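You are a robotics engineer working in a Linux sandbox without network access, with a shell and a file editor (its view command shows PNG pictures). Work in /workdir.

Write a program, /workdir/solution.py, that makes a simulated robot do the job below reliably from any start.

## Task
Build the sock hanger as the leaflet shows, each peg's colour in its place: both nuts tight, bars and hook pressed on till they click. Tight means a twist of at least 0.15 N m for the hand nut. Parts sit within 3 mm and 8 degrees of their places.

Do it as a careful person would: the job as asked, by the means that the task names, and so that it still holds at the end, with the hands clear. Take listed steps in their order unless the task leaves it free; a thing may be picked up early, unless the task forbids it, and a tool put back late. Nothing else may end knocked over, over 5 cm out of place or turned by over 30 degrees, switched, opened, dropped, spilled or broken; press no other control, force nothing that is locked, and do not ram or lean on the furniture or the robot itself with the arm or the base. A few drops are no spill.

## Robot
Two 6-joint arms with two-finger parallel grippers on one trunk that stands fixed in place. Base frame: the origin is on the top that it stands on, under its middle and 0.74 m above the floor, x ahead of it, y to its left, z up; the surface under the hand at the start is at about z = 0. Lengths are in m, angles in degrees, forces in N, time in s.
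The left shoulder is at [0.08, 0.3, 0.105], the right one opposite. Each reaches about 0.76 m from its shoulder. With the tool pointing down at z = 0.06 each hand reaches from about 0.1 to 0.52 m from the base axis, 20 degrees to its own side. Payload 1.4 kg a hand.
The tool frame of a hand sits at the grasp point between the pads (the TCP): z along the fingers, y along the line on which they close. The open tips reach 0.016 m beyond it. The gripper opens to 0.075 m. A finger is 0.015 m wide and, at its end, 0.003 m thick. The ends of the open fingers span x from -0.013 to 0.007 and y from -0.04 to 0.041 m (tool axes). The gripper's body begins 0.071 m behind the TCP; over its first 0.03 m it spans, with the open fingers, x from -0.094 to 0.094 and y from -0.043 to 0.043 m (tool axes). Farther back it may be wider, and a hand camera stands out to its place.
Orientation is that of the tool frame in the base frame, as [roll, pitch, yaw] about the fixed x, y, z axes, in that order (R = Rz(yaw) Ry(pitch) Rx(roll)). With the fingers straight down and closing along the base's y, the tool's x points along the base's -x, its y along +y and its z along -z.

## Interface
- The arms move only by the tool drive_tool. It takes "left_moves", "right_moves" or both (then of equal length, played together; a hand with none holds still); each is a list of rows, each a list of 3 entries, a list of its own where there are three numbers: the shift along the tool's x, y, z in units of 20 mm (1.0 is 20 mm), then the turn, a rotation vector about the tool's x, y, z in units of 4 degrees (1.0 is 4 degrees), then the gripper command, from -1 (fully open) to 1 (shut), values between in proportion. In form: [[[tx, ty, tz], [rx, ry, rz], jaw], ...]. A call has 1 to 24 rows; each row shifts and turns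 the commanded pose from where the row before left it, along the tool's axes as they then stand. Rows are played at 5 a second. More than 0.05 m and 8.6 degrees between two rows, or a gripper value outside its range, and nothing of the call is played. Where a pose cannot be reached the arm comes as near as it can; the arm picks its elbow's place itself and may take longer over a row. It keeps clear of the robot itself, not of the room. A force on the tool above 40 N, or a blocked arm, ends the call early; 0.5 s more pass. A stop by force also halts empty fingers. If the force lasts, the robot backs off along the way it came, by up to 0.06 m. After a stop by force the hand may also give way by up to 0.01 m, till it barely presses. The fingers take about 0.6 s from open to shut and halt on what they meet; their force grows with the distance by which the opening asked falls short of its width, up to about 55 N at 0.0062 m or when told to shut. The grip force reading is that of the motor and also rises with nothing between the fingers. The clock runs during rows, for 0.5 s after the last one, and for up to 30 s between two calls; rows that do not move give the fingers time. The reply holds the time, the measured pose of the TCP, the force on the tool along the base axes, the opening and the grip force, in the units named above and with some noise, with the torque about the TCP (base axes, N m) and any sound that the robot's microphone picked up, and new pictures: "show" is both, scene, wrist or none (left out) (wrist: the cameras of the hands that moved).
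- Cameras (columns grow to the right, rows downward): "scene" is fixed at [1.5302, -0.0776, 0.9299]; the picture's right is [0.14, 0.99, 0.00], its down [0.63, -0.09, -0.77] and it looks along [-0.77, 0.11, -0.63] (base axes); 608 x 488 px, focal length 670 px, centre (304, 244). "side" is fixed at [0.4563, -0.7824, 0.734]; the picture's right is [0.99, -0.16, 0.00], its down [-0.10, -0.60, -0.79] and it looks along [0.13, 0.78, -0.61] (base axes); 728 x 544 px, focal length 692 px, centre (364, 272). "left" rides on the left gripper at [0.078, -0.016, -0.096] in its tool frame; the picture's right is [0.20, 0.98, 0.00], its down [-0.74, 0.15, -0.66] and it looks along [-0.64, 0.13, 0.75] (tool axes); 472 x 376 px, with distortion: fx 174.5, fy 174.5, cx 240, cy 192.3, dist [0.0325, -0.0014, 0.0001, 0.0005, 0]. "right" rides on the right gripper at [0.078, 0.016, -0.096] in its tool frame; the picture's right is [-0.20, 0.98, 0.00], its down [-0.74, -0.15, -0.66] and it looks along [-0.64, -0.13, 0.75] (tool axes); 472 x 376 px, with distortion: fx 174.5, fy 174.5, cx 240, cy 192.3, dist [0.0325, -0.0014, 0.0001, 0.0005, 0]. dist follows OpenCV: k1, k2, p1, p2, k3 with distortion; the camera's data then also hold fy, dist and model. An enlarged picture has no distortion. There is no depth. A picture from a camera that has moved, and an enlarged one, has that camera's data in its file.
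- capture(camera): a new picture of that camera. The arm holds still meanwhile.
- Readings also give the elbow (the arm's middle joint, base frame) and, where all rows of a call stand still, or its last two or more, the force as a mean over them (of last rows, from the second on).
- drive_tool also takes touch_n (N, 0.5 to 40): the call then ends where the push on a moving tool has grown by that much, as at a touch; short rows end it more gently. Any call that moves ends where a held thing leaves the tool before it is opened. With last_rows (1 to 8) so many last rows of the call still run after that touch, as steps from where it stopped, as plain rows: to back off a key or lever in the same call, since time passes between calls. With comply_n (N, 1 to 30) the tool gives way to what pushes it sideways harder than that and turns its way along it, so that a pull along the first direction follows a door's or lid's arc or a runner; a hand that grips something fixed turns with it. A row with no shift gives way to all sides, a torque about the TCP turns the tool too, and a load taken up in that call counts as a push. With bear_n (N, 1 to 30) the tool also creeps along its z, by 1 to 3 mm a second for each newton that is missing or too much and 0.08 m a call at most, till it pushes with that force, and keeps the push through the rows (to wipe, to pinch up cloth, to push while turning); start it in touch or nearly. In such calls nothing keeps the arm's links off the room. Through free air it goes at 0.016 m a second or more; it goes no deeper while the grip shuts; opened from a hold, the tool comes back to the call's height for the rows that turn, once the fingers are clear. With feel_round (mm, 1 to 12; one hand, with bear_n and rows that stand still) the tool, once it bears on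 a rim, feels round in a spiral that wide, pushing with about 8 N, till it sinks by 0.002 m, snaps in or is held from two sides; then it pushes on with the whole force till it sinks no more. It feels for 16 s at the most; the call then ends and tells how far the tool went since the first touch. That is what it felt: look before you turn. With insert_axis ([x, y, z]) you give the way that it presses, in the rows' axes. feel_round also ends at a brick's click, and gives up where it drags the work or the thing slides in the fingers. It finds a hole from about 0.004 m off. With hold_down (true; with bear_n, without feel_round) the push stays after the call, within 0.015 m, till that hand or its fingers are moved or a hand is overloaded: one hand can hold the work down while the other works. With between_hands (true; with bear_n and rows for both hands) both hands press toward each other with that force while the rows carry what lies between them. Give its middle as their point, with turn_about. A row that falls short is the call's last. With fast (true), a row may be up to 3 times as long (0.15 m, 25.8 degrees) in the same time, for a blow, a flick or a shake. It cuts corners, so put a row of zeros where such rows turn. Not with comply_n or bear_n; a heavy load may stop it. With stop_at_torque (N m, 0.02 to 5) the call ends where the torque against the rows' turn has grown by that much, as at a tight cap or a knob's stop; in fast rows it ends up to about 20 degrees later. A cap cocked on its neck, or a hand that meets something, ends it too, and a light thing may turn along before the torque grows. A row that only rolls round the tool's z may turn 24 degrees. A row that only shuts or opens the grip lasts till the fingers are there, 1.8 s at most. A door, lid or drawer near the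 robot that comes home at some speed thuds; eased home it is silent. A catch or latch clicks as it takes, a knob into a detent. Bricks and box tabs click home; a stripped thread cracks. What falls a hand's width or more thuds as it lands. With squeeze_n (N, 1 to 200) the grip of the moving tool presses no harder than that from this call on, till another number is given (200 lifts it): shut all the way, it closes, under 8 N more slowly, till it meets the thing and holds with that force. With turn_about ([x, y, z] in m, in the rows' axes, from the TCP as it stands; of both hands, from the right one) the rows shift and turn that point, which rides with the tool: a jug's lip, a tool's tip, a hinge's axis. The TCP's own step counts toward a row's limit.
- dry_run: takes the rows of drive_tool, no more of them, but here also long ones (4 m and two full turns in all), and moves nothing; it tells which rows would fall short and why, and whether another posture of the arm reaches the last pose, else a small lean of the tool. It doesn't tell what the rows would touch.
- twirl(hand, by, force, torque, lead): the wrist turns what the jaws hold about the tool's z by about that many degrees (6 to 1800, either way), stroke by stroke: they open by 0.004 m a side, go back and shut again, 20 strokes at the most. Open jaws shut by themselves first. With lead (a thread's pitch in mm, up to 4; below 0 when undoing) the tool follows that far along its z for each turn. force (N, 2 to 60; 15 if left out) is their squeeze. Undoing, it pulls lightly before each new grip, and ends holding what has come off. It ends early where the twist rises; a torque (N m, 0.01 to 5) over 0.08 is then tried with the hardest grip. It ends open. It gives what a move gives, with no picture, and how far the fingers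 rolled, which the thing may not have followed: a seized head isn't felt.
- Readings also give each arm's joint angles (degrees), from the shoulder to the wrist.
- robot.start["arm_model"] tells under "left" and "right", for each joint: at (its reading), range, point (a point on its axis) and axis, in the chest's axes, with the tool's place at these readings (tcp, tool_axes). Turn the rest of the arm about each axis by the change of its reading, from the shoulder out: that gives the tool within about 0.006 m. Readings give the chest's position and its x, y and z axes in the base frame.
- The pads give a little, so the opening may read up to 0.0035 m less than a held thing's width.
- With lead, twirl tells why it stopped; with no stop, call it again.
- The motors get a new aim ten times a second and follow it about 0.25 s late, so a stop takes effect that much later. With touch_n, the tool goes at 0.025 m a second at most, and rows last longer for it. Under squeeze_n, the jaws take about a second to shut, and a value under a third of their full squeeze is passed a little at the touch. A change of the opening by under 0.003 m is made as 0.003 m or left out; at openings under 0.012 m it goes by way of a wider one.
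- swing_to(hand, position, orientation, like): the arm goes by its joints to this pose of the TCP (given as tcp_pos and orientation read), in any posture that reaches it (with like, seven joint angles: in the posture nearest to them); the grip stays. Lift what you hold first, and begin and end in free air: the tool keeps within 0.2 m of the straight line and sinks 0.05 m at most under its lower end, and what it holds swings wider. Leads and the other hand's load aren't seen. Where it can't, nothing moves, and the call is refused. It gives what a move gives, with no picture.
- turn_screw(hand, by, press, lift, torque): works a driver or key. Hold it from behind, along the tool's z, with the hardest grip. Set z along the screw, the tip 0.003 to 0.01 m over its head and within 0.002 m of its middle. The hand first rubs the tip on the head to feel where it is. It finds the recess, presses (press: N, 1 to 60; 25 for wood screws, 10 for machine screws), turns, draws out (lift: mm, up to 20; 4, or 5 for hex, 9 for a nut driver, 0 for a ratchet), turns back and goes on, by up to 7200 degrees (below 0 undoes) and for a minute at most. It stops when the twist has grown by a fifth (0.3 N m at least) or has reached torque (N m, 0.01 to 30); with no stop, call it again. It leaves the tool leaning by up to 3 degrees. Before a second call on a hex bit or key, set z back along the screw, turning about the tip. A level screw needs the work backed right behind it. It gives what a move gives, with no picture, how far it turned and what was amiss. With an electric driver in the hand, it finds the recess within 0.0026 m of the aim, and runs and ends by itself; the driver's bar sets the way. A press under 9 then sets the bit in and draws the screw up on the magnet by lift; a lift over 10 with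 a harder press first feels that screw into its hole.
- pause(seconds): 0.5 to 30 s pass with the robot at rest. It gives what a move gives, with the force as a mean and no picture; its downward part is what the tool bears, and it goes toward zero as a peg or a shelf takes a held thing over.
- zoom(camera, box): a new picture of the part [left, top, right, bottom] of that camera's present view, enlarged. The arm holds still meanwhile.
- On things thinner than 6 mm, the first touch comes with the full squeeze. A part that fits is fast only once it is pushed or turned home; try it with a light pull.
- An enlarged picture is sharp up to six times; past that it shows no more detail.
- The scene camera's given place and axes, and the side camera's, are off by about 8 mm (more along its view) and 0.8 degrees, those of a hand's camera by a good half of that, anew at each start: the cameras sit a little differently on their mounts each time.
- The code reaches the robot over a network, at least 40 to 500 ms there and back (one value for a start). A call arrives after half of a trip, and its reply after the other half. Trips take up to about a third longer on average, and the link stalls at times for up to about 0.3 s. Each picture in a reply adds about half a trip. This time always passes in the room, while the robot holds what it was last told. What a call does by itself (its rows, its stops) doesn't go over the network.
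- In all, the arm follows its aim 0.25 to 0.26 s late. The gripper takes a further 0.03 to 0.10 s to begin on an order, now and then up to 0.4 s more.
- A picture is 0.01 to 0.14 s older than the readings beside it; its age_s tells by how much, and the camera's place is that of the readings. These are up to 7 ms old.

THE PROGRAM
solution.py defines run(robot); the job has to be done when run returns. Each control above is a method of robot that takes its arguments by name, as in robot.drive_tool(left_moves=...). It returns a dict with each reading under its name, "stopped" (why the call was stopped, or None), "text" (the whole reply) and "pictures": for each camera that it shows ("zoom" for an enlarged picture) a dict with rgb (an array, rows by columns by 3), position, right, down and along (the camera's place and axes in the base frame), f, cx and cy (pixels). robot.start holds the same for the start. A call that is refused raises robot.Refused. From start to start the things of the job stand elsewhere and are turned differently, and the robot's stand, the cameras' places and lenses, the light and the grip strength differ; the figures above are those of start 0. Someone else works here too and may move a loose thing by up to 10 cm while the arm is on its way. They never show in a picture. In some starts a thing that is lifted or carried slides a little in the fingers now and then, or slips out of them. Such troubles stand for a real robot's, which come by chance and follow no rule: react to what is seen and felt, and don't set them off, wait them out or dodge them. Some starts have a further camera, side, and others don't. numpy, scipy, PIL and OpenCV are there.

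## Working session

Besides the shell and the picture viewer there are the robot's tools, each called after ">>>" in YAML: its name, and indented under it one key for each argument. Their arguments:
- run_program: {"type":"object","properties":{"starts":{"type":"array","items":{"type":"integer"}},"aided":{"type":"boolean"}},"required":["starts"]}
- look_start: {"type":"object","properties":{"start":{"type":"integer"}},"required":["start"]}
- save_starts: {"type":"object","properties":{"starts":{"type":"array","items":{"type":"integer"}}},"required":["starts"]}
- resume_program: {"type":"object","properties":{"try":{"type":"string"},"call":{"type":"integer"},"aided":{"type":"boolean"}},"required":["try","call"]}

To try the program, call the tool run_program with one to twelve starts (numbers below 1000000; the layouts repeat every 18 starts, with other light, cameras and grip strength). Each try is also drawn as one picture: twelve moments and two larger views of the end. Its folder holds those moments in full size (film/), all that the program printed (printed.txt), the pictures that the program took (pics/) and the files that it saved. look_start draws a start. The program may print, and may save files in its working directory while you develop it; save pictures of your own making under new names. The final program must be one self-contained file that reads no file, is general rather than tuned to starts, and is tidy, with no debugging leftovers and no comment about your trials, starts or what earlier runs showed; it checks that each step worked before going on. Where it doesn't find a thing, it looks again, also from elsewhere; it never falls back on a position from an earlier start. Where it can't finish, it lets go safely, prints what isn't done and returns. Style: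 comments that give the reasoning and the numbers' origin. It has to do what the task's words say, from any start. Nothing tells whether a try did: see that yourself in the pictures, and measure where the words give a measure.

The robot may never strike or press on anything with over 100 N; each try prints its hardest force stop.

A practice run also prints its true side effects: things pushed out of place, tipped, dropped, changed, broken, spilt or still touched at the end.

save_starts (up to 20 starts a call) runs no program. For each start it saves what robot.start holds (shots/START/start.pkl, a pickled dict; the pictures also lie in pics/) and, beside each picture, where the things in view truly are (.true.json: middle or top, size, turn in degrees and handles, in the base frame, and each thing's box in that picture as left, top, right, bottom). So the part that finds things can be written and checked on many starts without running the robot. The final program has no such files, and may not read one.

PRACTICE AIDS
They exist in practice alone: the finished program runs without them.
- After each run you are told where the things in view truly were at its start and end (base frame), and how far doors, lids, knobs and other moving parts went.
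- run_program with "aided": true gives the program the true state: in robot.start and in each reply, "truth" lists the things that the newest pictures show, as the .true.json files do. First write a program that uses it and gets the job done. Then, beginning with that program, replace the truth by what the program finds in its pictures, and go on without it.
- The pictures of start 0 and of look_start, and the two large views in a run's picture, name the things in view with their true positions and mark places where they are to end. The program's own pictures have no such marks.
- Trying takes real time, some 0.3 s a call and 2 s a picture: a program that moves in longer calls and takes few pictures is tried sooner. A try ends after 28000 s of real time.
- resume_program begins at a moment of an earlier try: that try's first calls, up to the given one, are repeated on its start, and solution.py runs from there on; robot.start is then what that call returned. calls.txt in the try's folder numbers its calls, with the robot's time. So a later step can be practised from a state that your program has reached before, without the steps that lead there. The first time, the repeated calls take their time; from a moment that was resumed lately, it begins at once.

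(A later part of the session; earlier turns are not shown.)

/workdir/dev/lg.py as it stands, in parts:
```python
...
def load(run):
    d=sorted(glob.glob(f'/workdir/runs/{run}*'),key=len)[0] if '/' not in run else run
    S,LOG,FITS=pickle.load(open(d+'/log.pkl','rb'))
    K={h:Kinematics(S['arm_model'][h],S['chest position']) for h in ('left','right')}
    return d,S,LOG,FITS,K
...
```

```bash
cd /workdir; for d in runs/064_*; do echo $d; grep -E "TRUTH|EXTRA|TROUBLE|STOPPED|\] press" $d/trace.txt | sed -e "s/(' bar', //g; s/('s bar', //g; s/\[0\.0[0-9]*, 0\.[0-9]*\], //g" | cut -c1-230; done
```

```text
runs/064_start124
[172 211s] EXTRA {'taken': ''}
[173 211s] EXTRA {'taken': ''}
[173 211s] TRUTH loose [(-136), (0.096, 132.0, 0)), (-81), (0.096, 136.0, 0)), (79), (0.096, 130.0, 0)), (135), (0.096, 135.0, 0))]
[177 211s] press right bar (42, -90) 8.1 29.5217497029373 37
[177 211s] press left bar (0, -90) 15.9 34.0 58
[219 256s] EXTRA {'heard': 'snap'}
[240 274s] EXTRA {'heard': 'snap'}
[261 290s] EXTRA {'taken': ''}
[262 290s] EXTRA {'taken': ''}
[262 290s] TRUTH pressed [(-135), (0.095, 135.0, 0)), (-80), (0.096, 135.0, 0)), (79), (0.096, 133.0, 0)), (134), (0.095, 135.0, 0))]
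[266 290s] press right bar (42, -90) 23.1 31.645087402856742 30
[266 290s] press left bar (0, -90) 32.8 34.0 57
[306 329s] STOPPED swing_to stopped (left hand): the force on the tool passed its limit at 40 N (the readings are from after the stop); the commanded pose is now the measured one
[306 329s] EXTRA {'heard': 'pop'}
[337 352s] EXTRA {'taken': ''}
[338 352s] EXTRA {'taken': ''}
[338 352s] TRUTH again0 [(-136), (0.096, 135.0, 0)), (-81), (0.096, 136.0, 0)), (80), (0.096, 134.0, 0)), (134), (0.095, 135.0, 0))]
[338 352s] press right bar (39, -90) 23.3 32.11484209336196 28
[338 352s] press left bar (0, -90) 32.9 34.0 57
[374 388s] STOPPED swing_to stopped (right hand): the force on the tool passed its limit at 40 N (the readings are from after the stop); the commanded pose is now the measured one
[391 403s] EXTRA {'heard': 'pop'}
[410 416s] EXTRA {'taken': ''}
[411 416s] EXTRA {'taken': ''}
[411 416s] TRUTH again3 [(-134), (0.096, 134.0, 0)), (-79), (0.096, 135.0, 0)), (80), (0.096, 134.0, 0)), (135), (0.096, 131.0, 0))]
runs/064_start126
[172 255s] EXTRA {'taken': ''}
[173 255s] EXTRA {'taken': ''}
[173 255s] TRUTH loose [(-136), (0.096, 134.0, 0)), (-81), (0.096, 135.0, 0)), (80), (0.096, 135.0, 0)), (134), (0.096, 135.0, 0))]
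[177 255s] press right bar (39, 90) 8.9 32.13939410124663 32
[177 255s] press left bar (3, 90) 14.6 34.0 48
[216 311s] STOPPED swing_to stopped (right hand): the arm was blocked; the commanded pose is now the measured one
[216 311s] EXTRA {'heard': 'snap'}
[231 328s] EXTRA {'heard': 'snap'}
[252 346s] EXTRA {'taken': ''}
[253 346s] EXTRA {'taken': ''}
[253 346s] TRUTH pressed [(-135), (0.095, 135.0, 0)), (-80), (0.096, 136.0, 0)), (81), (0.096, 136.0, 0)), (135), (0.095, 135.0, 0))]
[257 346s] press right bar (36, 90) 24.0 33.684990941251755 26
[257 346s] press left bar (0, -90) 32.5 34.0 52
[330 428s] EXTRA {'taken': ''}
[331 428s] EXTRA {'taken': ''}
[331 428s] TRUTH again0 [(-136), (0.095, 135.0, 0)), (-81), (0.096, 136.0, 0)), (79), (0.096, 136.0, 0)), (134), (0.095, 135.0, 0))]
[331 428s] press right bar (36, 90) 24.1 33.36804407264703 27
[331 428s] press left bar (0, -90) 32.5 34.0 51
[370 478s] STOPPED swing_to stopped (right hand): the arm was blocked; the commanded pose is now the measured one
[403 510s] EXTRA {'taken': ''}
[404 510s] EXTRA {'taken': ''}
[404 510s] TRUTH again3 [(-136), (0.095, 134.0, 0)), (-81), (0.096, 136.0, 0)), (79), (0.096, 136.0, 0)), (134), (0.095, 134.0, 0))]
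runs/064_start127
[194 245s] EXTRA {'taken': ''}
[195 245s] EXTRA {'taken': ''}
[195 245s] TRUTH loose [(-135), (0.096, 135.0, 0)), (-80), (0.096, 136.0, 0)), (80), (0.096, 135.0, 0)), (135), (0.096, 135.0, 0))]
[199 245s] press right bar (51, 90) 4.5 24.221988274378504 39
[199 245s] press left bar (3, 90) 14.7 34.0 53
[231 283s] EXTRA {'heard': 'snap'}
[248 298s] STOPPED swing_to stopped (left hand): the force on the tool passed its limit at 40 N (the readings are from after the stop); the commanded pose is now the measured one
[248 298s] EXTRA {'heard': 'snap'}
[268 311s] EXTRA {'taken': ''}
[269 311s] EXTRA {'taken': ''}
[269 311s] TRUTH pressed [(-135), (0.095, 135.0, 0)), (-80), (0.096, 135.0, 0)), (81), (0.096, 135.0, 0)), (135), (0.095, 135.0, 0))]
[273 311s] press right bar (48, 90) 16.6 24.80436879334004 34
[273 311s] press left bar (0, -90) 31.9 34.0 52
[321 360s] STOPPED swing_to stopped (left hand): the force on the tool passed its limit at 40 N (the readings are from after the stop); the commanded pose is now the measured one
[321 360s] EXTRA {'heard': 'pop'}
[322 361s] EXTRA {'heard': 'snap'}
[328 366s] EXTRA {'heard': 'pop'}
[344 376s] EXTRA {'taken': ''}
[345 376s] EXTRA {'taken': ''}
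[345 376s] TRUTH again0 [(-134), (0.096, 136.0, 0)), (-78), (0.096, 134.0, 0)), (81), (0.096, 135.0, 0)), (136), (0.095, 135.0, 0))]
[345 376s] press right bar (51, 90) 16.1 24.32897567361801 36
[345 376s] press left bar (0, -90) 31.0 34.0 51
[385 416s] STOPPED swing_to stopped (right hand): the arm was blocked; the commanded pose is now the measured one
[388 419s] STOPPED swing_to stopped (right hand): the arm was blocked; the commanded pose is now the measured one
[415 438s] EXTRA {'taken': ''}
[416 438s] EXTRA {'taken': ''}
[416 438s] TRUTH again3 [(-132), (0.096, 135.0, 0)), (-76), (0.096, 135.0, 0)), (83), (0.096, 134.0, 0)), (139), (0.095, 134.0, 0))]
runs/064_start141
[172 273s] EXTRA {'taken': ''}
[173 273s] EXTRA {'taken': ''}
[173 273s] TRUTH loose [(-136), (0.096, 135.0, 0)), (-81), (0.096, 132.0, 0)), (79), (0.096, 135.0, 0)), (135), (0.096, 135.0, 0))]
[177 273s] press right bar (42, 90) 8.4 29.855204585603783 39
[177 273s] press left bar (0, -90) 15.3 34.0 53
[209 326s] EXTRA {'heard': 'snap'}
[225 344s] EXTRA {'heard': 'snap'}
[246 364s] EXTRA {'taken': ''}
[247 364s] EXTRA {'taken': ''}
[247 364s] TRUTH pressed [(-136), (0.095, 135.0, 0)), (-81), (0.096, 134.0, 0)), (79), (0.096, 135.0, 0)), (134), (0.095, 135.0, 0))]
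[251 364s] press right bar (36, 90) 24.2 32.64022665478902 28
[251 364s] press left bar (0, -90) 32.8 34.0 57
[290 420s] STOPPED swing_to stopped (left hand): the force on the tool passed its limit at 40 N (the readings are from after the stop); the commanded pose is now the measured one
[292 422s] EXTRA {'heard': 'pop'}
[293 424s] STOPPED swing_to stopped (left hand): the force on the tool passed its limit at 40 N (the readings are from after the stop); the commanded pose is now the measured one
[294 425s] EXTRA {'heard': 'snap'}
[301 433s] EXTRA {'heard': 'pop'}
[315 444s] EXTRA {'taken': ''}
[316 444s] EXTRA {'taken': ''}
[316 444s] TRUTH again0 [(-135), (0.096, 135.0, 0)), (-80), (0.096, 135.0, 0)), (79), (0.096, 135.0, 0)), (135), (0.095, 135.0, 0))]
[316 444s] press right bar (36, 90) 24.5 31.29830898846103 34
[316 444s] press left bar (0, -90) 33.0 34.0 56
[357 503s] STOPPED swing_to stopped (right hand): the arm was blocked; the commanded pose is now the measured one
[360 508s] STOPPED swing_to stopped (right hand): the arm was blocked; the commanded pose is now the measured one
[389 537s] EXTRA {'taken': ''}
[390 537s] EXTRA {'taken': ''}
[390 537s] TRUTH again3 [(-135), (0.096, 134.0, 0)), (-80), (0.096, 134.0, 0)), (81), (0.096, 134.0, 0)), (135), (0.095, 133.0, 0))]
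runs/064_start142
[167 290s] EXTRA {'taken': ''}
[168 290s] EXTRA {'taken': ''}
[168 290s] TRUTH loose [(-135), (0.096, 135.0, 0)), (-80), (0.096, 135.0, 0)), (80), (0.096, 135.0, 0)), (135), (0.096, 135.0, 0))]
[172 290s] press right bar (42, -90) 8.1 29.706960891253782 37
[172 290s] press left bar (0, -90) 15.6 34.0 57
[198 337s] EXTRA {'heard': 'snap'}
[204 344s] EXTRA {'heard': 'snap'}
[224 364s] EXTRA {'taken': ''}
[225 364s] EXTRA {'taken': ''}
[225 364s] TRUTH pressed [(-135), (0.095, 135.0, 0)), (-81), (0.096, 136.0, 0)), (80), (0.096, 135.0, 0)), (134), (0.095, 135.0, 0))]
[229 364s] press right bar (39, -90) 23.5 31.61608897444395 30
[229 364s] press left bar (0, -90) 32.6 34.0 56
[279 438s] STOPPED swing_to stopped (left hand): the force on the tool passed its limit at 40 N (the readings are from after the stop); the commanded pose is now the measured one
[279 438s] EXTRA {'heard': 'pop'}
[282 442s] EXTRA {'heard': 'snap'}
[286 447s] EXTRA {'heard': 'pop'}
[303 463s] EXTRA {'taken': ''}
[304 463s] EXTRA {'taken': ''}
[304 463s] TRUTH again0 [(-135), (0.096, 135.0, 0)), (-80), (0.096, 135.0, 0)), (80), (0.096, 135.0, 0)), (135), (0.095, 135.0, 0))]
[304 463s] press right bar (39, -90) 24.5 32.7694509094944 30
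[304 463s] press left bar (0, -90) 32.6 34.0 55
[325 497s] TROUBLE the jaws did not close on the bar
[326 497s] EXTRA {'taken': ''}
[327 497s] EXTRA {'taken': ''}
[327 497s] TRUTH again3 [(-135), (0.096, 135.0, 0)), (-80), (0.096, 135.0, 0)), (80), (0.096, 135.0, 0)), (135), (0.095, 135.0, 0))]
runs/064_start29
[183 280s] EXTRA {'taken': ''}
[184 280s] EXTRA {'taken': ''}
[184 280s] TRUTH loose [(-134), (0.096, 135.0, 0)), (-81), (0.096, 135.0, 0)), (80), (0.096, 136.0, 0)), (135), (0.096, 137.0, 0))]
[188 280s] press right bar (42, 90) 7.5 28.54627729689473 38
[188 280s] press left bar (0, -90) 15.3 34.0 53
[213 320s] EXTRA {'heard': 'snap'}
[227 335s] EXTRA {'heard': 'snap'}
[248 354s] EXTRA {'taken': ''}
[249 354s] EXTRA {'taken': ''}
[249 354s] TRUTH pressed [(-136), (0.095, 135.0, 0)), (-81), (0.096, 135.0, 0)), (78), (0.096, 136.0, 0)), (134), (0.095, 135.0, 0))]
[253 354s] press right bar (39, 90) 22.5 31.08832712813848 29
[253 354s] press left bar (0, -90) 32.6 34.0 57
[298 411s] STOPPED swing_to stopped (left hand): the force on the tool passed its limit at 40 N (the readings are from after the stop); the commanded pose is now the measured one
[298 411s] EXTRA {'heard': 'pop'}
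[299 413s] STOPPED swing_to stopped (left hand): the force on the tool passed its limit at 40 N (the readings are from after the stop); the commanded pose is now the measured one
[301 415s] EXTRA {'heard': 'snap'}
[303 417s] EXTRA {'heard': 'pop'}
[323 434s] EXTRA {'taken': ''}
[324 434s] EXTRA {'taken': ''}
[324 434s] TRUTH again0 [(-136), (0.096, 134.0, 0)), (-81), (0.096, 135.0, 0)), (78), (0.096, 134.0, 0)), (134), (0.095, 134.0, 0))]
[324 434s] press right bar (39, 90) 22.2 30.350222280588095 32
[324 434s] press left bar (0, -90) 33.0 34.0 55
[373 495s] STOPPED swing_to stopped (right hand): the arm was blocked (hand on something outside); the commanded pose is now the measured one
[398 518s] EXTRA {'taken': ''}
[399 518s] EXTRA {'taken': ''}
[399 518s] TRUTH again3 [(-136), (0.096, 133.0, 0)), (-80), (0.096, 132.0, 0)), (79), (0.096, 133.0, 0)), (134), (0.095, 132.0, 0))]
runs/064_start4
[167 234s] EXTRA {'taken': ''}
[168 234s] EXTRA {'taken': ''}
[168 234s] TRUTH loose [(-136), (0.096, 135.0, 0)), (-80), (0.096, 135.0, 0)), (80), (0.096, 136.0, 0)), (135), (0.096, 135.0, 0))]
[172 234s] press right bar (45, -90) 7.2 28.138997368650806 39
[172 234s] press left bar (0, -90) 15.9 34.0 60
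[207 279s] EXTRA {'heard': 'snap'}
[213 284s] EXTRA {'heard': 'snap'}
[232 297s] EXTRA {'taken': ''}
[233 297s] EXTRA {'taken': ''}
[233 297s] TRUTH pressed [(-136), (0.095, 135.0, 0)), (-81), (0.096, 135.0, 0)), (79), (0.096, 135.0, 0)), (134), (0.095, 134.0, 0))]
[237 297s] press right bar (42, -90) 21.1 28.28080124548018 36
[237 297s] press left bar (0, -90) 32.4 34.0 60
[281 347s] STOPPED swing_to stopped (left hand): the force on the tool passed its limit at 40 N (the readings are from after the stop); the commanded pose is now the measured one
[281 347s] EXTRA {'heard': 'pop'}
[283 349s] EXTRA {'heard': 'snap'}
[284 350s] EXTRA {'heard': 'pop'}
[304 366s] EXTRA {'taken': ''}
[305 366s] EXTRA {'taken': ''}
[305 366s] TRUTH again0 [(-137), (0.095, 135.0, 3)), (-83), (0.098, 136.0, 3)), (77), (0.105, 137.0, 3)), (132), (0.107, 135.0, 3))]
[305 366s] press right bar (39, -90) 21.1 28.746654685182403 30
[305 366s] press left bar (0, 90) 31.7 34.0 60
[347 417s] STOPPED swing_to stopped (right hand): the arm was blocked; the commanded pose is now the measured one
[379 444s] EXTRA {'taken': ''}
[380 444s] EXTRA {'taken': ''}
[380 444s] TRUTH again3 [(-139), (0.096, 136.0, 0)), (-84), (0.096, 136.0, 0)), (76), (0.096, 133.0, 0)), (132), (0.095, 133.0, 0)), (('spine', -4), (0.091, 134.0, 0))]
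runs/064_start44
[171 254s] EXTRA {'taken': ''}
[172 254s] EXTRA {'taken': ''}
[172 254s] TRUTH loose [(-136), (0.096, 135.0, 0)), (-81), (0.096, 135.0, 0)), (80), (0.096, 135.0, 0)), (135), (0.096, 135.0, 0))]
[176 254s] press right bar (39, 90) 10.3 33.54910006574632 37
[176 254s] press left bar (0, 90) 15.3 34.0 55
[238 336s] EXTRA {'heard': 'snap'}
[257 353s] press right bar (36, 90) 26.5 34.0 30
[257 353s] press left bar (0, 90) 32.6 34.0 60
[296 401s] EXTRA {'heard': 'snap'}
[317 420s] EXTRA {'taken': ''}
[318 420s] EXTRA {'taken': ''}
[318 420s] TRUTH pressed [(-138), (0.095, 135.0, 0)), (-83), (0.096, 135.0, 0)), (78), (0.096, 135.0, 0)), (133), (0.095, 135.0, 0))]
[322 420s] press right bar (39, 90) 26.5 33.06991988306268 37
[322 420s] press left bar (0, 90) 32.7 34.0 60
[368 479s] STOPPED swing_to stopped (left hand): the force on the tool passed its limit at 40 N (the readings are from after the stop); the commanded pose is now the measured one
[368 479s] EXTRA {'heard': 'pop'}
[370 482s] EXTRA {'heard': 'snap'}
[376 488s] EXTRA {'heard': 'pop'}
[392 501s] EXTRA {'taken': ''}
[393 501s] EXTRA {'taken': ''}
[393 501s] TRUTH again0 [(-139), (0.096, 135.0, 0)), (-83), (0.096, 136.0, 0)), (77), (0.096, 136.0, 0)), (132), (0.095, 135.0, 0))]
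[393 501s] press right bar (39, 90) 27.2 33.843885218093014 36
[393 501s] press left bar (0, 90) 33.0 34.0 60
[462 578s] EXTRA {'taken': ''}
[463 578s] EXTRA {'taken': ''}
[463 578s] TRUTH again3 [(-136), (0.096, 139.0, 0)), (-81), (0.096, 136.0, 0)), (78), (0.096, 137.0, 0)), (134), (0.095, 134.0, 0))]
```

```bash
cd /workdir && show(){ echo "== $1"; awk -v a=$2 -v b=$3 '{n=substr($1,2)+0} n>=a && n<=b' runs/064_start$1/trace.txt | grep -v "\] fit" | sed 's/; the commanded.*//; s/(the readings.*//' | cut -c1-130; }; show 124 302 312; show 124 384 396; show 127 318 331; show 141 288 304; show 142 276 290; show 4 278 292
```

```text
== 124
[302 326s]   push left 24 [ -0.97  -3.12 -15.49] [0.23 1.33 0.21] [-2.4  4.1 21.3] [-0.54  7.47  4.19  2.35  3.55 -0.58]
[303 326s]   push left 25 [ -1.09  -2.43 -14.78] [-0.83  0.68 -0.16] [ 1.7 -5.4 24.6] [1.13 6.39 4.83 2.34 5.73 0.75]
[304 327s]   push left 26 [ -0.36  -3.19 -15.29] [ 0.05 -1.65  0.04] [ 5.1 -4.5 26.6] [-0.42  6.51  5.48  3.64  3.86 -0.87]
[305 328s]   push left 27 [ -2.33  -3.34 -20.64] [-0.63  3.04 -0.02] [-5.9  2.3 23.3] [0.43 7.94 4.36 2.12 4.27 0.32]
[306 329s] STOPPED swing_to stopped (left hand): the force on the tool passed its limit at 40 N 
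[306 329s] EXTRA {'heard': 'pop'}
[306 329s]   push left 28 [  3.31  -1.8  -19.73] [-0.27 -0.64 -0.28] [ 0.8 -1.3  6.3] None
[307 330s]   push left 26.0 [ -1.16  -5.03 -27.51] [-0.61  0.76 -0.05] [ 1.5  1.6 16.9] [-0.74  5.59  4.05  4.32  2.92 -1.16]
[308 331s]   push left 26.0 [ -1.96  -4.74 -29.15] [-2.53  3.02 -0.35] [-3.1 -0.5 19.5] [0.57 6.91 3.63 3.09 4.25 0.02]
[309 332s]   push left 26.0 [ -2.72  -5.24 -29.57] [-1.38 -0.29 -0.2 ] [ 4.4 -1.5 21.1] [-0.22  5.1   4.74  4.39  3.22 -1.01]
[310 333s]   push left 26.0 [ -1.8   -4.97 -29.34] [-0.1   3.1  -0.31] [-0.9  1.1 21. ] [-0.15  6.99  3.52  3.21  4.17 -0.7 ]
[311 334s]   push left 26.0 [ -3.3   -4.72 -29.86] [-3.19  1.55 -0.18] [ 2.8 -3.1 20.1] [ 0.49  5.09  4.49  3.27  3.78 -0.08]
[312 335s]   push left 26.0 [ -2.58  -5.45 -29.7 ] [-0.25  0.21 -0.17] [ 3.9 -0.3 20.1] [-0.38  5.47  4.16  4.38  3.55 -1.02]
== 124
[384 397s]   push right 21.4 [ -0.95  -7.64 -22.5 ] [-3.47  0.77 -0.24] [-4.7 -4.4 20.1] [ 0.66  9.54  3.62 12.25  3.49 -0.27]
[385 398s]   push right 21.4 [ -3.61  -6.84 -21.21] [-0.07  0.   -0.31] [ 3.7  0.1 20.3] [ 0.34  7.14  5.73 12.24  2.61  0.21]
[386 399s]   push right 21.4 [ -0.28  -7.52 -22.36] [-2.77  1.52 -0.35] [-6.4  0.6 20.3] [-0.45  9.37  4.27 11.78  1.94  0.75]
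[387 400s]   push right 21.4 [ -1.08  -7.88 -20.63] [-2.06  0.22 -0.28] [ 0.3 -1.4 18.9] [ 0.97  7.18  5.4  11.6   4.08 -0.45]
[388 401s]   push right 21.4 [ -0.45  -8.65 -21.28] [-0.35  0.6  -0.48] [ 4.4  2.3 19.8] [-0.32  7.33  5.5  11.86  2.08  0.65]
[389 402s]   push right 21.4 [ -0.66  -7.51 -22.73] [-4.18  1.06 -0.18] [-6.9 -2.2 18.9] [ 0.32  8.6   5.58 10.55  2.81  0.02]
[390 402s]   push right 13.4 [ -1.43  -7.06 -17.96] [-1.71  0.29 -0.17] [ 3.5  1.1 12.9] [-0.28  4.03  4.07  6.08  1.13  0.62]
[391 403s] EXTRA {'heard': 'pop'}
[391 403s]   push right 5.4 [ -1.35  -7.7  -16.03] [-1.68  0.29 -0.4 ] [-7.9 -3.5  3.9] [ 0.58  2.19  1.46  0.85 -0.17  0.4 ]
[392 404s]   push right 4 [ -1.6   -6.89 -16.38] [-1.47  0.39 -0.35] [-5.4 -3.8  6.5] [ 0.59  2.78  1.41  0.27 -0.2   0.33]
[393 405s]   push right 1.5 [ -1.67  -7.45 -12.14] [-2.22  0.69 -0.31] [-9.6 -3.1 -0.2] [ 0.59  1.07 -0.74 -0.14 -0.68 -0.29]
[394 406s]   push left 1.5 [-1.46 -3.62 -5.48] [-0.79  0.32 -0.2 ] [-4.2  2.7 -0.5] [ 0.12  0.39 -0.8   0.62 -1.07 -0.38]
[395 407s]   push right 0 [-1.42 -6.96  0.58] [-1.59  0.32 -0.32] [ 2.3 -0.9  1.8] [ 0.6  -1.42  0.2  -3.06 -0.9   0.41]
[396 408s]   push left 0 [-0.31 -4.7  -1.98] [-0.74  0.01 -0.37] [-4.6  1.  -0.1] [ 0.61  0.96 -1.2   0.71 -1.33 -0.41]
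== 127
[318 357s]   push left 32 [ -0.49  -1.69 -12.89] [-0.4   1.26  0.19] [-4.8  6.5 29.6] [-0.77 10.15  4.65 -0.41  6.01 -0.42]
[319 358s]   push left 33 [ -0.25  -1.04 -12.81] [-1.18 -0.2  -0.12] [-2.4 -2.  30.8] [ 0.79  8.64  5.87 -0.05  7.43  0.91]
[320 359s]   push left 34 [  0.37  -1.54 -12.5 ] [ 0.08 -1.4   0.16] [ 4.9  0.  34.5] [-0.78  8.78  6.75  0.4   6.52 -0.75]
[321 360s] STOPPED swing_to stopped (left hand): the force on the tool passed its limit at 40 N 
[321 360s] EXTRA {'heard': 'pop'}
[321 360s]   push left 34.0 [  2.62   0.33 -12.52] [-0.13  1.22 -0.1 ] [ 2.7 -1.3  5.7] None
[322 361s] EXTRA {'heard': 'snap'}
[322 361s]   push left 31.6 [  0.55  -2.75 -22.62] [-2.37 -1.34 -0.02] [ 2.3 -1.6 25.8] [0.11 7.34 5.17 1.99 5.59 0.11]
[323 362s]   push left 23.6 [  1.15  -2.74 -21.72] [-1.53  0.05 -0.02] [-5.7  5.9 19.1] [-0.53  7.03  3.38  1.13  3.51 -0.63]
[324 363s]   push left 15.6 [  1.46  -2.35 -19.71] [-1.3  -0.18  0.08] [ 1.8  0.  12.7] [-0.49  3.27  2.07  1.09  1.9  -0.52]
[325 364s]   push left 7.6 [  0.24  -2.01 -18.61] [-0.88  0.09  0.18] [-1.9  3.1  4.2] [-0.36  1.05  0.73  0.68  0.51 -0.32]
[326 364s]   push left 4 [  0.42  -1.65 -17.42] [-0.67 -0.03  0.14] [-1.6  2.5  2.4] [-0.33  0.14  0.53  0.17 -0.15  0.56]
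[327 365s]   push right 1.5 [  0.82  -2.53 -10.66] [-1.13 -0.05 -0.14] [-10.2  -1.8  -0.4] [-0.23  1.05 -0.11  0.77 -0.76 -0.07]
[328 366s] EXTRA {'heard': 'pop'}
[328 366s]   push left 1.5 [ 1.05 -1.63 -7.55] [-0.43  0.3   0.01] [-0.9  0.4  0.3] [-0.18  0.68 -0.42  0.78 -0.45  0.6 ]
[329 367s]   push right 0 [-0.1  -1.54 -2.01] [-0.47  0.05 -0.06] [-7.4 -1.6 -4.6] [ 0.19 -1.24 -0.42 -0.15 -0.62  0.46]
[330 368s]   push left 0 [ 0.64 -1.69 -1.48] [-0.37  0.25 -0.01] [-4.4  1.3 -1.7] [ 0.41 -1.3  -0.2   0.18 -0.75  0.52]
== 141
[288 417s]   push left 24 [-0.96 -1.09 -7.75] [0.33 1.36 0.14] [-1.1  4.1 23.2] [-0.74  7.29  4.16  1.39  4.86 -0.79]
[289 418s]   push left 25 [-0.81 -1.38 -5.97] [-1.01  0.69 -0.27] [ 2.2 -3.4 25.4] [0.86 6.26 5.29 0.94 6.31 0.62]
[290 420s] STOPPED swing_to stopped (left hand): the force on the tool passed its limit at 40 N 
[290 420s]   push left 26 [ 2.69  1.88 -1.74] [ 0.46 -2.47 -0.04] [ 3.2 -2.2  4.3] None
[291 421s]   push left 24.2 [-0.64 -0.54 -6.08] [-0.65  2.46  0.15] [-1.6  1.9 21.5] [-0.56  7.15  3.85  1.17  4.75 -0.54]
[292 422s] EXTRA {'heard': 'pop'}
[292 422s]   push left 24.2 [ -0.69  -3.9  -18.17] [-2.52 -0.39 -0.26] [ 3.9 -1.2  7.4] [ 0.38  5.09  3.86  3.36  4.41 -0.  ]
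[293 424s] STOPPED swing_to stopped (left hand): the force on the tool passed its limit at 40 N 
[293 424s]   push left 24.2 [  3.1    0.   -14.43] [ 1.6  -1.07  0.27] [ 2.2 -1.1  3.2] None
[294 425s] EXTRA {'heard': 'snap'}
[294 425s]   push left 22.5 [  0.36  -3.82 -16.8 ] [-2.38  1.51 -0.17] [-0.9 -0.9 23. ] [0.39 6.89 3.71 1.36 4.26 0.38]
[295 426s]   push left 14.5 [ 1.08 -2.36 -7.1 ] [-0.21 -1.16  0.2 ] [ 5.6 -3.8 19.5] [-0.11  4.19  3.69  0.46  2.77 -0.16]
[296 427s]   push left 6.5 [ 0.19 -3.18 -6.25] [-0.28 -0.15  0.1 ] [-4.3  1.6  5. ] [0.57 2.74 0.75 0.86 0.91 0.82]
[297 428s]   push left 4 [ 0.61 -2.86 -6.11] [-0.24  0.01  0.11] [-6.1  0.8  2.9] [0.56 1.73 0.56 0.48 0.36 0.83]
[298 429s]   push right 1.5 [-1.24 -1.12  0.85] [0.12 0.03 0.47] [-10.8  -3.4  -1.1] [0.14 1.8  0.06 0.76 1.12 0.05]
[299 430s]   push left 1.5 [ 1.08 -2.47 -5.08] [-0.26 -0.17  0.01] [ 3.4 -5.3  1.4] [ 0.49 -0.55 -0.6   1.   -0.36  0.68]
[300 432s]   push right 0 [-1.19 -1.08  1.76] [0.13 0.03 0.44] [-5.4 -1.3 -1.8] [ 0.02  1.48 -1.36  0.54  0.93  0.74]
[301 433s] EXTRA {'heard': 'pop'}
[301 433s]   push left 0 [ 0.24 -1.9  -0.78] [-0.3  -0.05  0.01] [-2.6  1.6 -2.4] [ 0.38 -0.1  -0.65  0.43 -0.75  0.59]
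== 142
[276 434s]   push left 33 [ -1.44  -3.18 -20.41] [-1.38  0.91 -0.43] [ 1.5 -5.1 30.9] [1.11 7.86 6.7  2.95 6.92 0.18]
[277 436s]   push left 34 [ -0.61  -3.41 -20.78] [-0.25 -0.79 -0.03] [ 6.4 -2.1 33.1] [-0.64  8.51  6.7   4.24  5.62 -1.33]
[278 437s]   push left 34.0 [ -2.15  -3.69 -22.22] [-0.76  2.91 -0.18] [-5.9  2.6 29.6] [0.78 9.95 5.08 2.68 6.32 0.4 ]
[279 438s] STOPPED swing_to stopped (left hand): the force on the tool passed its limit at 40 N 
[279 438s] EXTRA {'heard': 'pop'}
[279 438s]   push left 34.0 [  3.66  -1.52 -18.26] [ 0.1  -1.45 -0.5 ] [ 2.3 -1.9  4.6] None
[280 440s]   push left 31.6 [ -2.05  -5.16 -32.32] [-0.61  2.27  0.27] [ 0.9  0.7 24.9] [-0.57  8.09  4.61  4.03  4.84 -0.76]
[281 441s]   push left 31.6 [ -2.35  -5.14 -31.39] [-2.75  2.89 -0.22] [-0.8 -1.8 24.6] [0.77 6.44 4.77 3.51 5.5  0.14]
[282 442s] EXTRA {'heard': 'snap'}
[282 442s]   push left 23.6 [ -0.67  -3.63 -28.15] [-1.81  0.95  0.05] [ 0.2  1.2 17.2] [-0.5   4.82  4.01  2.95  2.72 -0.91]
[283 444s]   push left 15.6 [ -1.25  -2.71 -24.84] [-1.17  0.77  0.13] [-1.7  2.6  9.6] [-0.37  2.96  1.7   2.65  1.68 -0.58]
[284 445s]   push left 7.6 [ -1.43  -1.89 -22.54] [-0.83  0.62  0.19] [-1.9  1.8  2.9] [-0.39  0.92  0.25  1.61  0.34 -0.04]
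[285 446s]   push left 4 [ -1.5   -1.08 -20.46] [-0.52  0.55  0.17] [-1.9  1.7  0.2] [-0.33  0.01 -0.23  0.97 -0.1   0.42]
[286 447s] EXTRA {'heard': 'pop'}
[286 447s]   push right 1.5 [ 1.94 -1.47 -2.56] [-0.45 -0.68  0.17] [0.5 1.3 2.8] [-0.2   1.74  0.21  0.88 -0.74  0.27]
[287 448s]   push left 1.5 [-0.92 -0.97 -7.18] [-0.12  0.37 -0.19] [-0.2  1.1 -0.4] [-0.17 -0.48 -1.06  1.03 -0.24  0.21]
[288 450s]   push right 0 [ 1.01 -1.39 -0.75] [-0.61 -0.21 -0.08] [-10.6  -2.6  -4. ] [ 0.04 -0.48  0.17 -1.04 -0.71  0.59]
[289 451s]   push left 0 [ 0.17 -0.68 -1.19] [-0.   -0.02  0.06] [-0.9 -0.4 -0.2] [ 0.45 -0.07 -0.84  0.65 -0.48 -0.22]
== 4
[278 344s]   push left 25 [ 1.07  0.21 -4.36] [-0.65  0.29 -0.05] [ 1.9 -4.5 26.2] [0.71 6.12 5.6  2.68 7.43 0.37]
[279 345s]   push left 26 [ 1.62 -0.96 -4.32] [ 0.12 -2.34 -0.03] [ 5.5 -2.3 26.3] [-0.61  6.63  5.47  4.67  6.02 -1.22]
[280 346s]   push left 27 [ 0.58 -0.99 -9.42] [-0.53  2.29  0.07] [-1.3  2.2 24.8] [-0.37  7.76  4.46  3.15  6.64 -0.63]
[281 347s] STOPPED swing_to stopped (left hand): the force on the tool passed its limit at 40 N 
[281 347s] EXTRA {'heard': 'pop'}
[281 347s]   push left 28 [  4.4    0.47 -11.19] [-0.35 -0.03  0.04] [-2.6  0.6 -0.9] None
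[282 348s]   push left 26.0 [ -0.47  -5.19 -21.93] [-0.53  0.51  0.14] [ 2.8  0.8 21. ] [-0.59  5.64  4.74  3.95  5.33 -0.82]
[283 349s] EXTRA {'heard': 'snap'}
[283 349s]   push left 26.0 [ -1.26  -3.69 -13.32] [-1.57  1.61  0.31] [-2.5  2.2 12.2] [0.61 8.15 5.02 2.21 6.69 0.8 ]
[284 350s] EXTRA {'heard': 'pop'}
[284 350s]   push left 18.0 [  1.04  -4.35 -22.15] [-1.67  0.42 -0.06] [ 4.8 -4.2 15. ] [-0.3   3.28  3.62  2.79  2.96 -0.07]
[285 351s]   push left 10.0 [  0.01  -3.64 -21.1 ] [-1.21  0.27 -0.1 ] [ 0.  -0.1  6.5] [-0.24  1.51  1.09  1.82  1.32 -0.24]
[286 352s]   push left 4 [ -0.75  -2.63 -10.76] [-0.58 -0.34 -0.15] [-0.3 -0.9  6.6] [ 0.01  0.77  0.69  0.27  0.17 -0.14]
[287 353s]   push right 1.5 [-2.74  0.2  14.49] [ 1.47 -0.08  0.26] [-7.5 -1.1  3.8] [-0.04  3.04  0.45  0.75  0.38 -0.49]
[288 354s]   push left 1.5 [-1.41 -2.66 -7.1 ] [-0.66  0.75 -0.16] [-3.5  2.  -0.4] [ 0.24  0.67 -0.32  0.3  -0.46 -0.09]
[289 355s]   push right 0 [-1.63 -0.06  7.82] [0.63 0.07 0.05] [-10.   -3.   -0.8] [-0.12  1.57 -0.24 -0.45  0.84 -0.42]
[290 356s]   push left 0 [-0.7  -1.78 -3.46] [-0.41  0.55 -0.14] [-0.7  0.5 -0.4] [ 0.22 -1.35 -0.62  0.22 -0.66 -0.01]
```

```bash
cd /workdir
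awk '{n=substr($1,2)+0} n>=304 && n<=326' runs/064_start142/trace.txt | cut -c1-170; python3 - <<'EOF'
import pickle
S,L,F=pickle.load(open('/workdir/runs/064_start142/log.pkl','rb'))
for n,nm,k,r,_ in L:
    if 305<=n<=325 and nm!='zoom': print(n,nm,k.get('hand') or list(k)[:2],r.get('left_grip_width'),r.get('right_grip_width'),r.get('left_grasp_force'),r.get('right_grasp_force'))
EOF
grep -h "did not close" runs/0[45-6]*/trace.txt | sed 's/^\[[^]]*\]//' | sort | uniq -c; grep -l "did not close on the bar" runs/0[4-6]*/trace.txt; cat runs/062_start141/printed.txt
```

```text
[304 463s] EXTRA {'taken': ''}
[304 463s] TRUTH again0 [(('s bar', -135), (0.096, [0.089, 0.103], 135.0, 0)), (('s bar', -80), (0.096, [0.089, 0.103], 135.0, 0)), (('s bar', 80), (0.096, [0.089, 0.103]
[304 463s] press right bar (39, -90) 24.5 32.7694509094944 30
[304 463s] press left bar (0, -90) 32.6 34.0 55
[308 472s] fit 173 0.94/920 right:0.7,0.1 cam:0.6,0.0 bar:0.2,0.2(0.84/215) spine:0.6,0.5(0.97/253) cpu0.2
[311 477s] fit 174 0.94/340 right:1.4,0.2 cpu0.1
[317 485s]   grip [-0.61 -0.3   2.16]
[325 497s] TROUBLE the jaws did not close on the bar
[326 497s] EXTRA {'taken': ''}
305 drive_tool ['right_moves'] 0.0311 0.0311 0.1 0.0
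306 pause ['seconds'] 0.0311 0.0311 0.1 0.0
309 drive_tool ['right_moves'] 0.0311 0.0311 0.1 0.1
310 pause ['seconds'] 0.0311 0.0311 0.1 0.0
312 swing_to right 0.0311 0.0311 0.0 0.1
313 swing_to right 0.0311 0.0311 0.1 0.1
314 swing_to right 0.0311 0.0311 0.2 0.1
315 swing_to right 0.0311 0.0311 0.1 0.0
316 swing_to right 0.0311 0.0311 0.1 0.2
317 swing_to right 0.0311 0.0311 0.0 0.0
318 drive_tool ['right_moves', 'squeeze_n'] 0.0311 0.0 0.1 29.5
319 drive_tool ['right_moves', 'squeeze_n'] 0.0311 0.0 0.2 30.0
320 drive_tool ['right_moves'] 0.0311 0.031 0.0 0.0
321 drive_tool ['left_moves'] 0.0311 0.031 0.1 0.0
322 drive_tool ['right_moves'] 0.0311 0.031 0.1 0.1
323 drive_tool ['right_moves'] 0.0311 0.031 0.1 0.1
324 drive_tool ['left_moves'] 0.0311 0.031 0.0 0.1
325 drive_tool ['left_moves'] 0.0311 0.031 0.2 0.1
     22  TROUBLE the jaws did not close on the bar
      2  TROUBLE the jaws did not close on the nut
      1  TROUBLE the jaws did not close on the red peg
      2  TROUBLE the jaws did not close on the yellow
      2  TROUBLE the jaws did not close on the yellow peg
runs/041_start5/trace.txt
runs/041_start7/trace.txt
runs/043_start1/trace.txt
runs/043_start17/trace.txt
runs/049_start19/trace.txt
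runs/056_start10/trace.txt
runs/056_start3/trace.txt
runs/056_start6/trace.txt
runs/056_start7/trace.txt
runs/057_start16/trace.txt
runs/057_start8/trace.txt
runs/061_start123/trace.txt
runs/064_start142/trace.txt
Trying again, as the jaws did not close on the bar.
Trying again, as the jaws did not close on the bar.
Trying again, as the jaws did not close on the bar.
Trying again, as the jaws did not close on the bar.
Trying again, as the jaws did not close on the bar.
Trying again, as the right arm did not get there: a row fell short.
Trying again, as there is no place to leave the bar.
Trying again, as the jaws did not close on the blue peg.
The hanger is built.
```

```bash
cd /workdir && cat dev/pf.py; export OMP_NUM_THREADS=1; python3 dev/pf.py m117 6 062_start141:150-262
```

```text
"""Pictures of a final-build try by call number: pf.py out cols run:a-b,c"""
import sys,glob,os,json
from PIL import Image, ImageDraw
out=sys.argv[1]; cols=int(sys.argv[2]); ims=[]
for spec in sys.argv[3:]:
    run,ns=spec.split(':'); d='/workdir/runs/'+run
    calls=[l.split() for l in open(d+'/calls.txt')]
    z=[(int(c[0]),c[1]) for c in calls if c[3]=='zoom']
    fs=sorted(glob.glob(d+'/pics/*_zoom.png'),key=lambda f:int(os.path.basename(f).split('_')[0]))
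    pf={n:(f,t) for (n,t),f in zip(z,fs[len(fs)-len(z):])}
    sel=[]
    for t in ns.split(','):
        if '-' in t: a,b=map(int,t.split('-')); sel+=[n for n in range(a,b+1) if n in pf]
        else: sel.append(int(t))
    for n in sel:
        if n in pf:
            im=Image.open(pf[n][0]).convert('RGB').resize((378,300)); ImageDraw.Draw(im).text((4,285),f'{n} {pf[n][1]}s',fill=(255,0,0)); ims.append(im)
rows=-(-len(ims)//cols); M=Image.new('RGB',(378*cols,300*rows))
for i,im in enumerate(ims): M.paste(im,(i%cols*378,i//cols*300))
M.save('/workdir/view/'+out+'.png')
```

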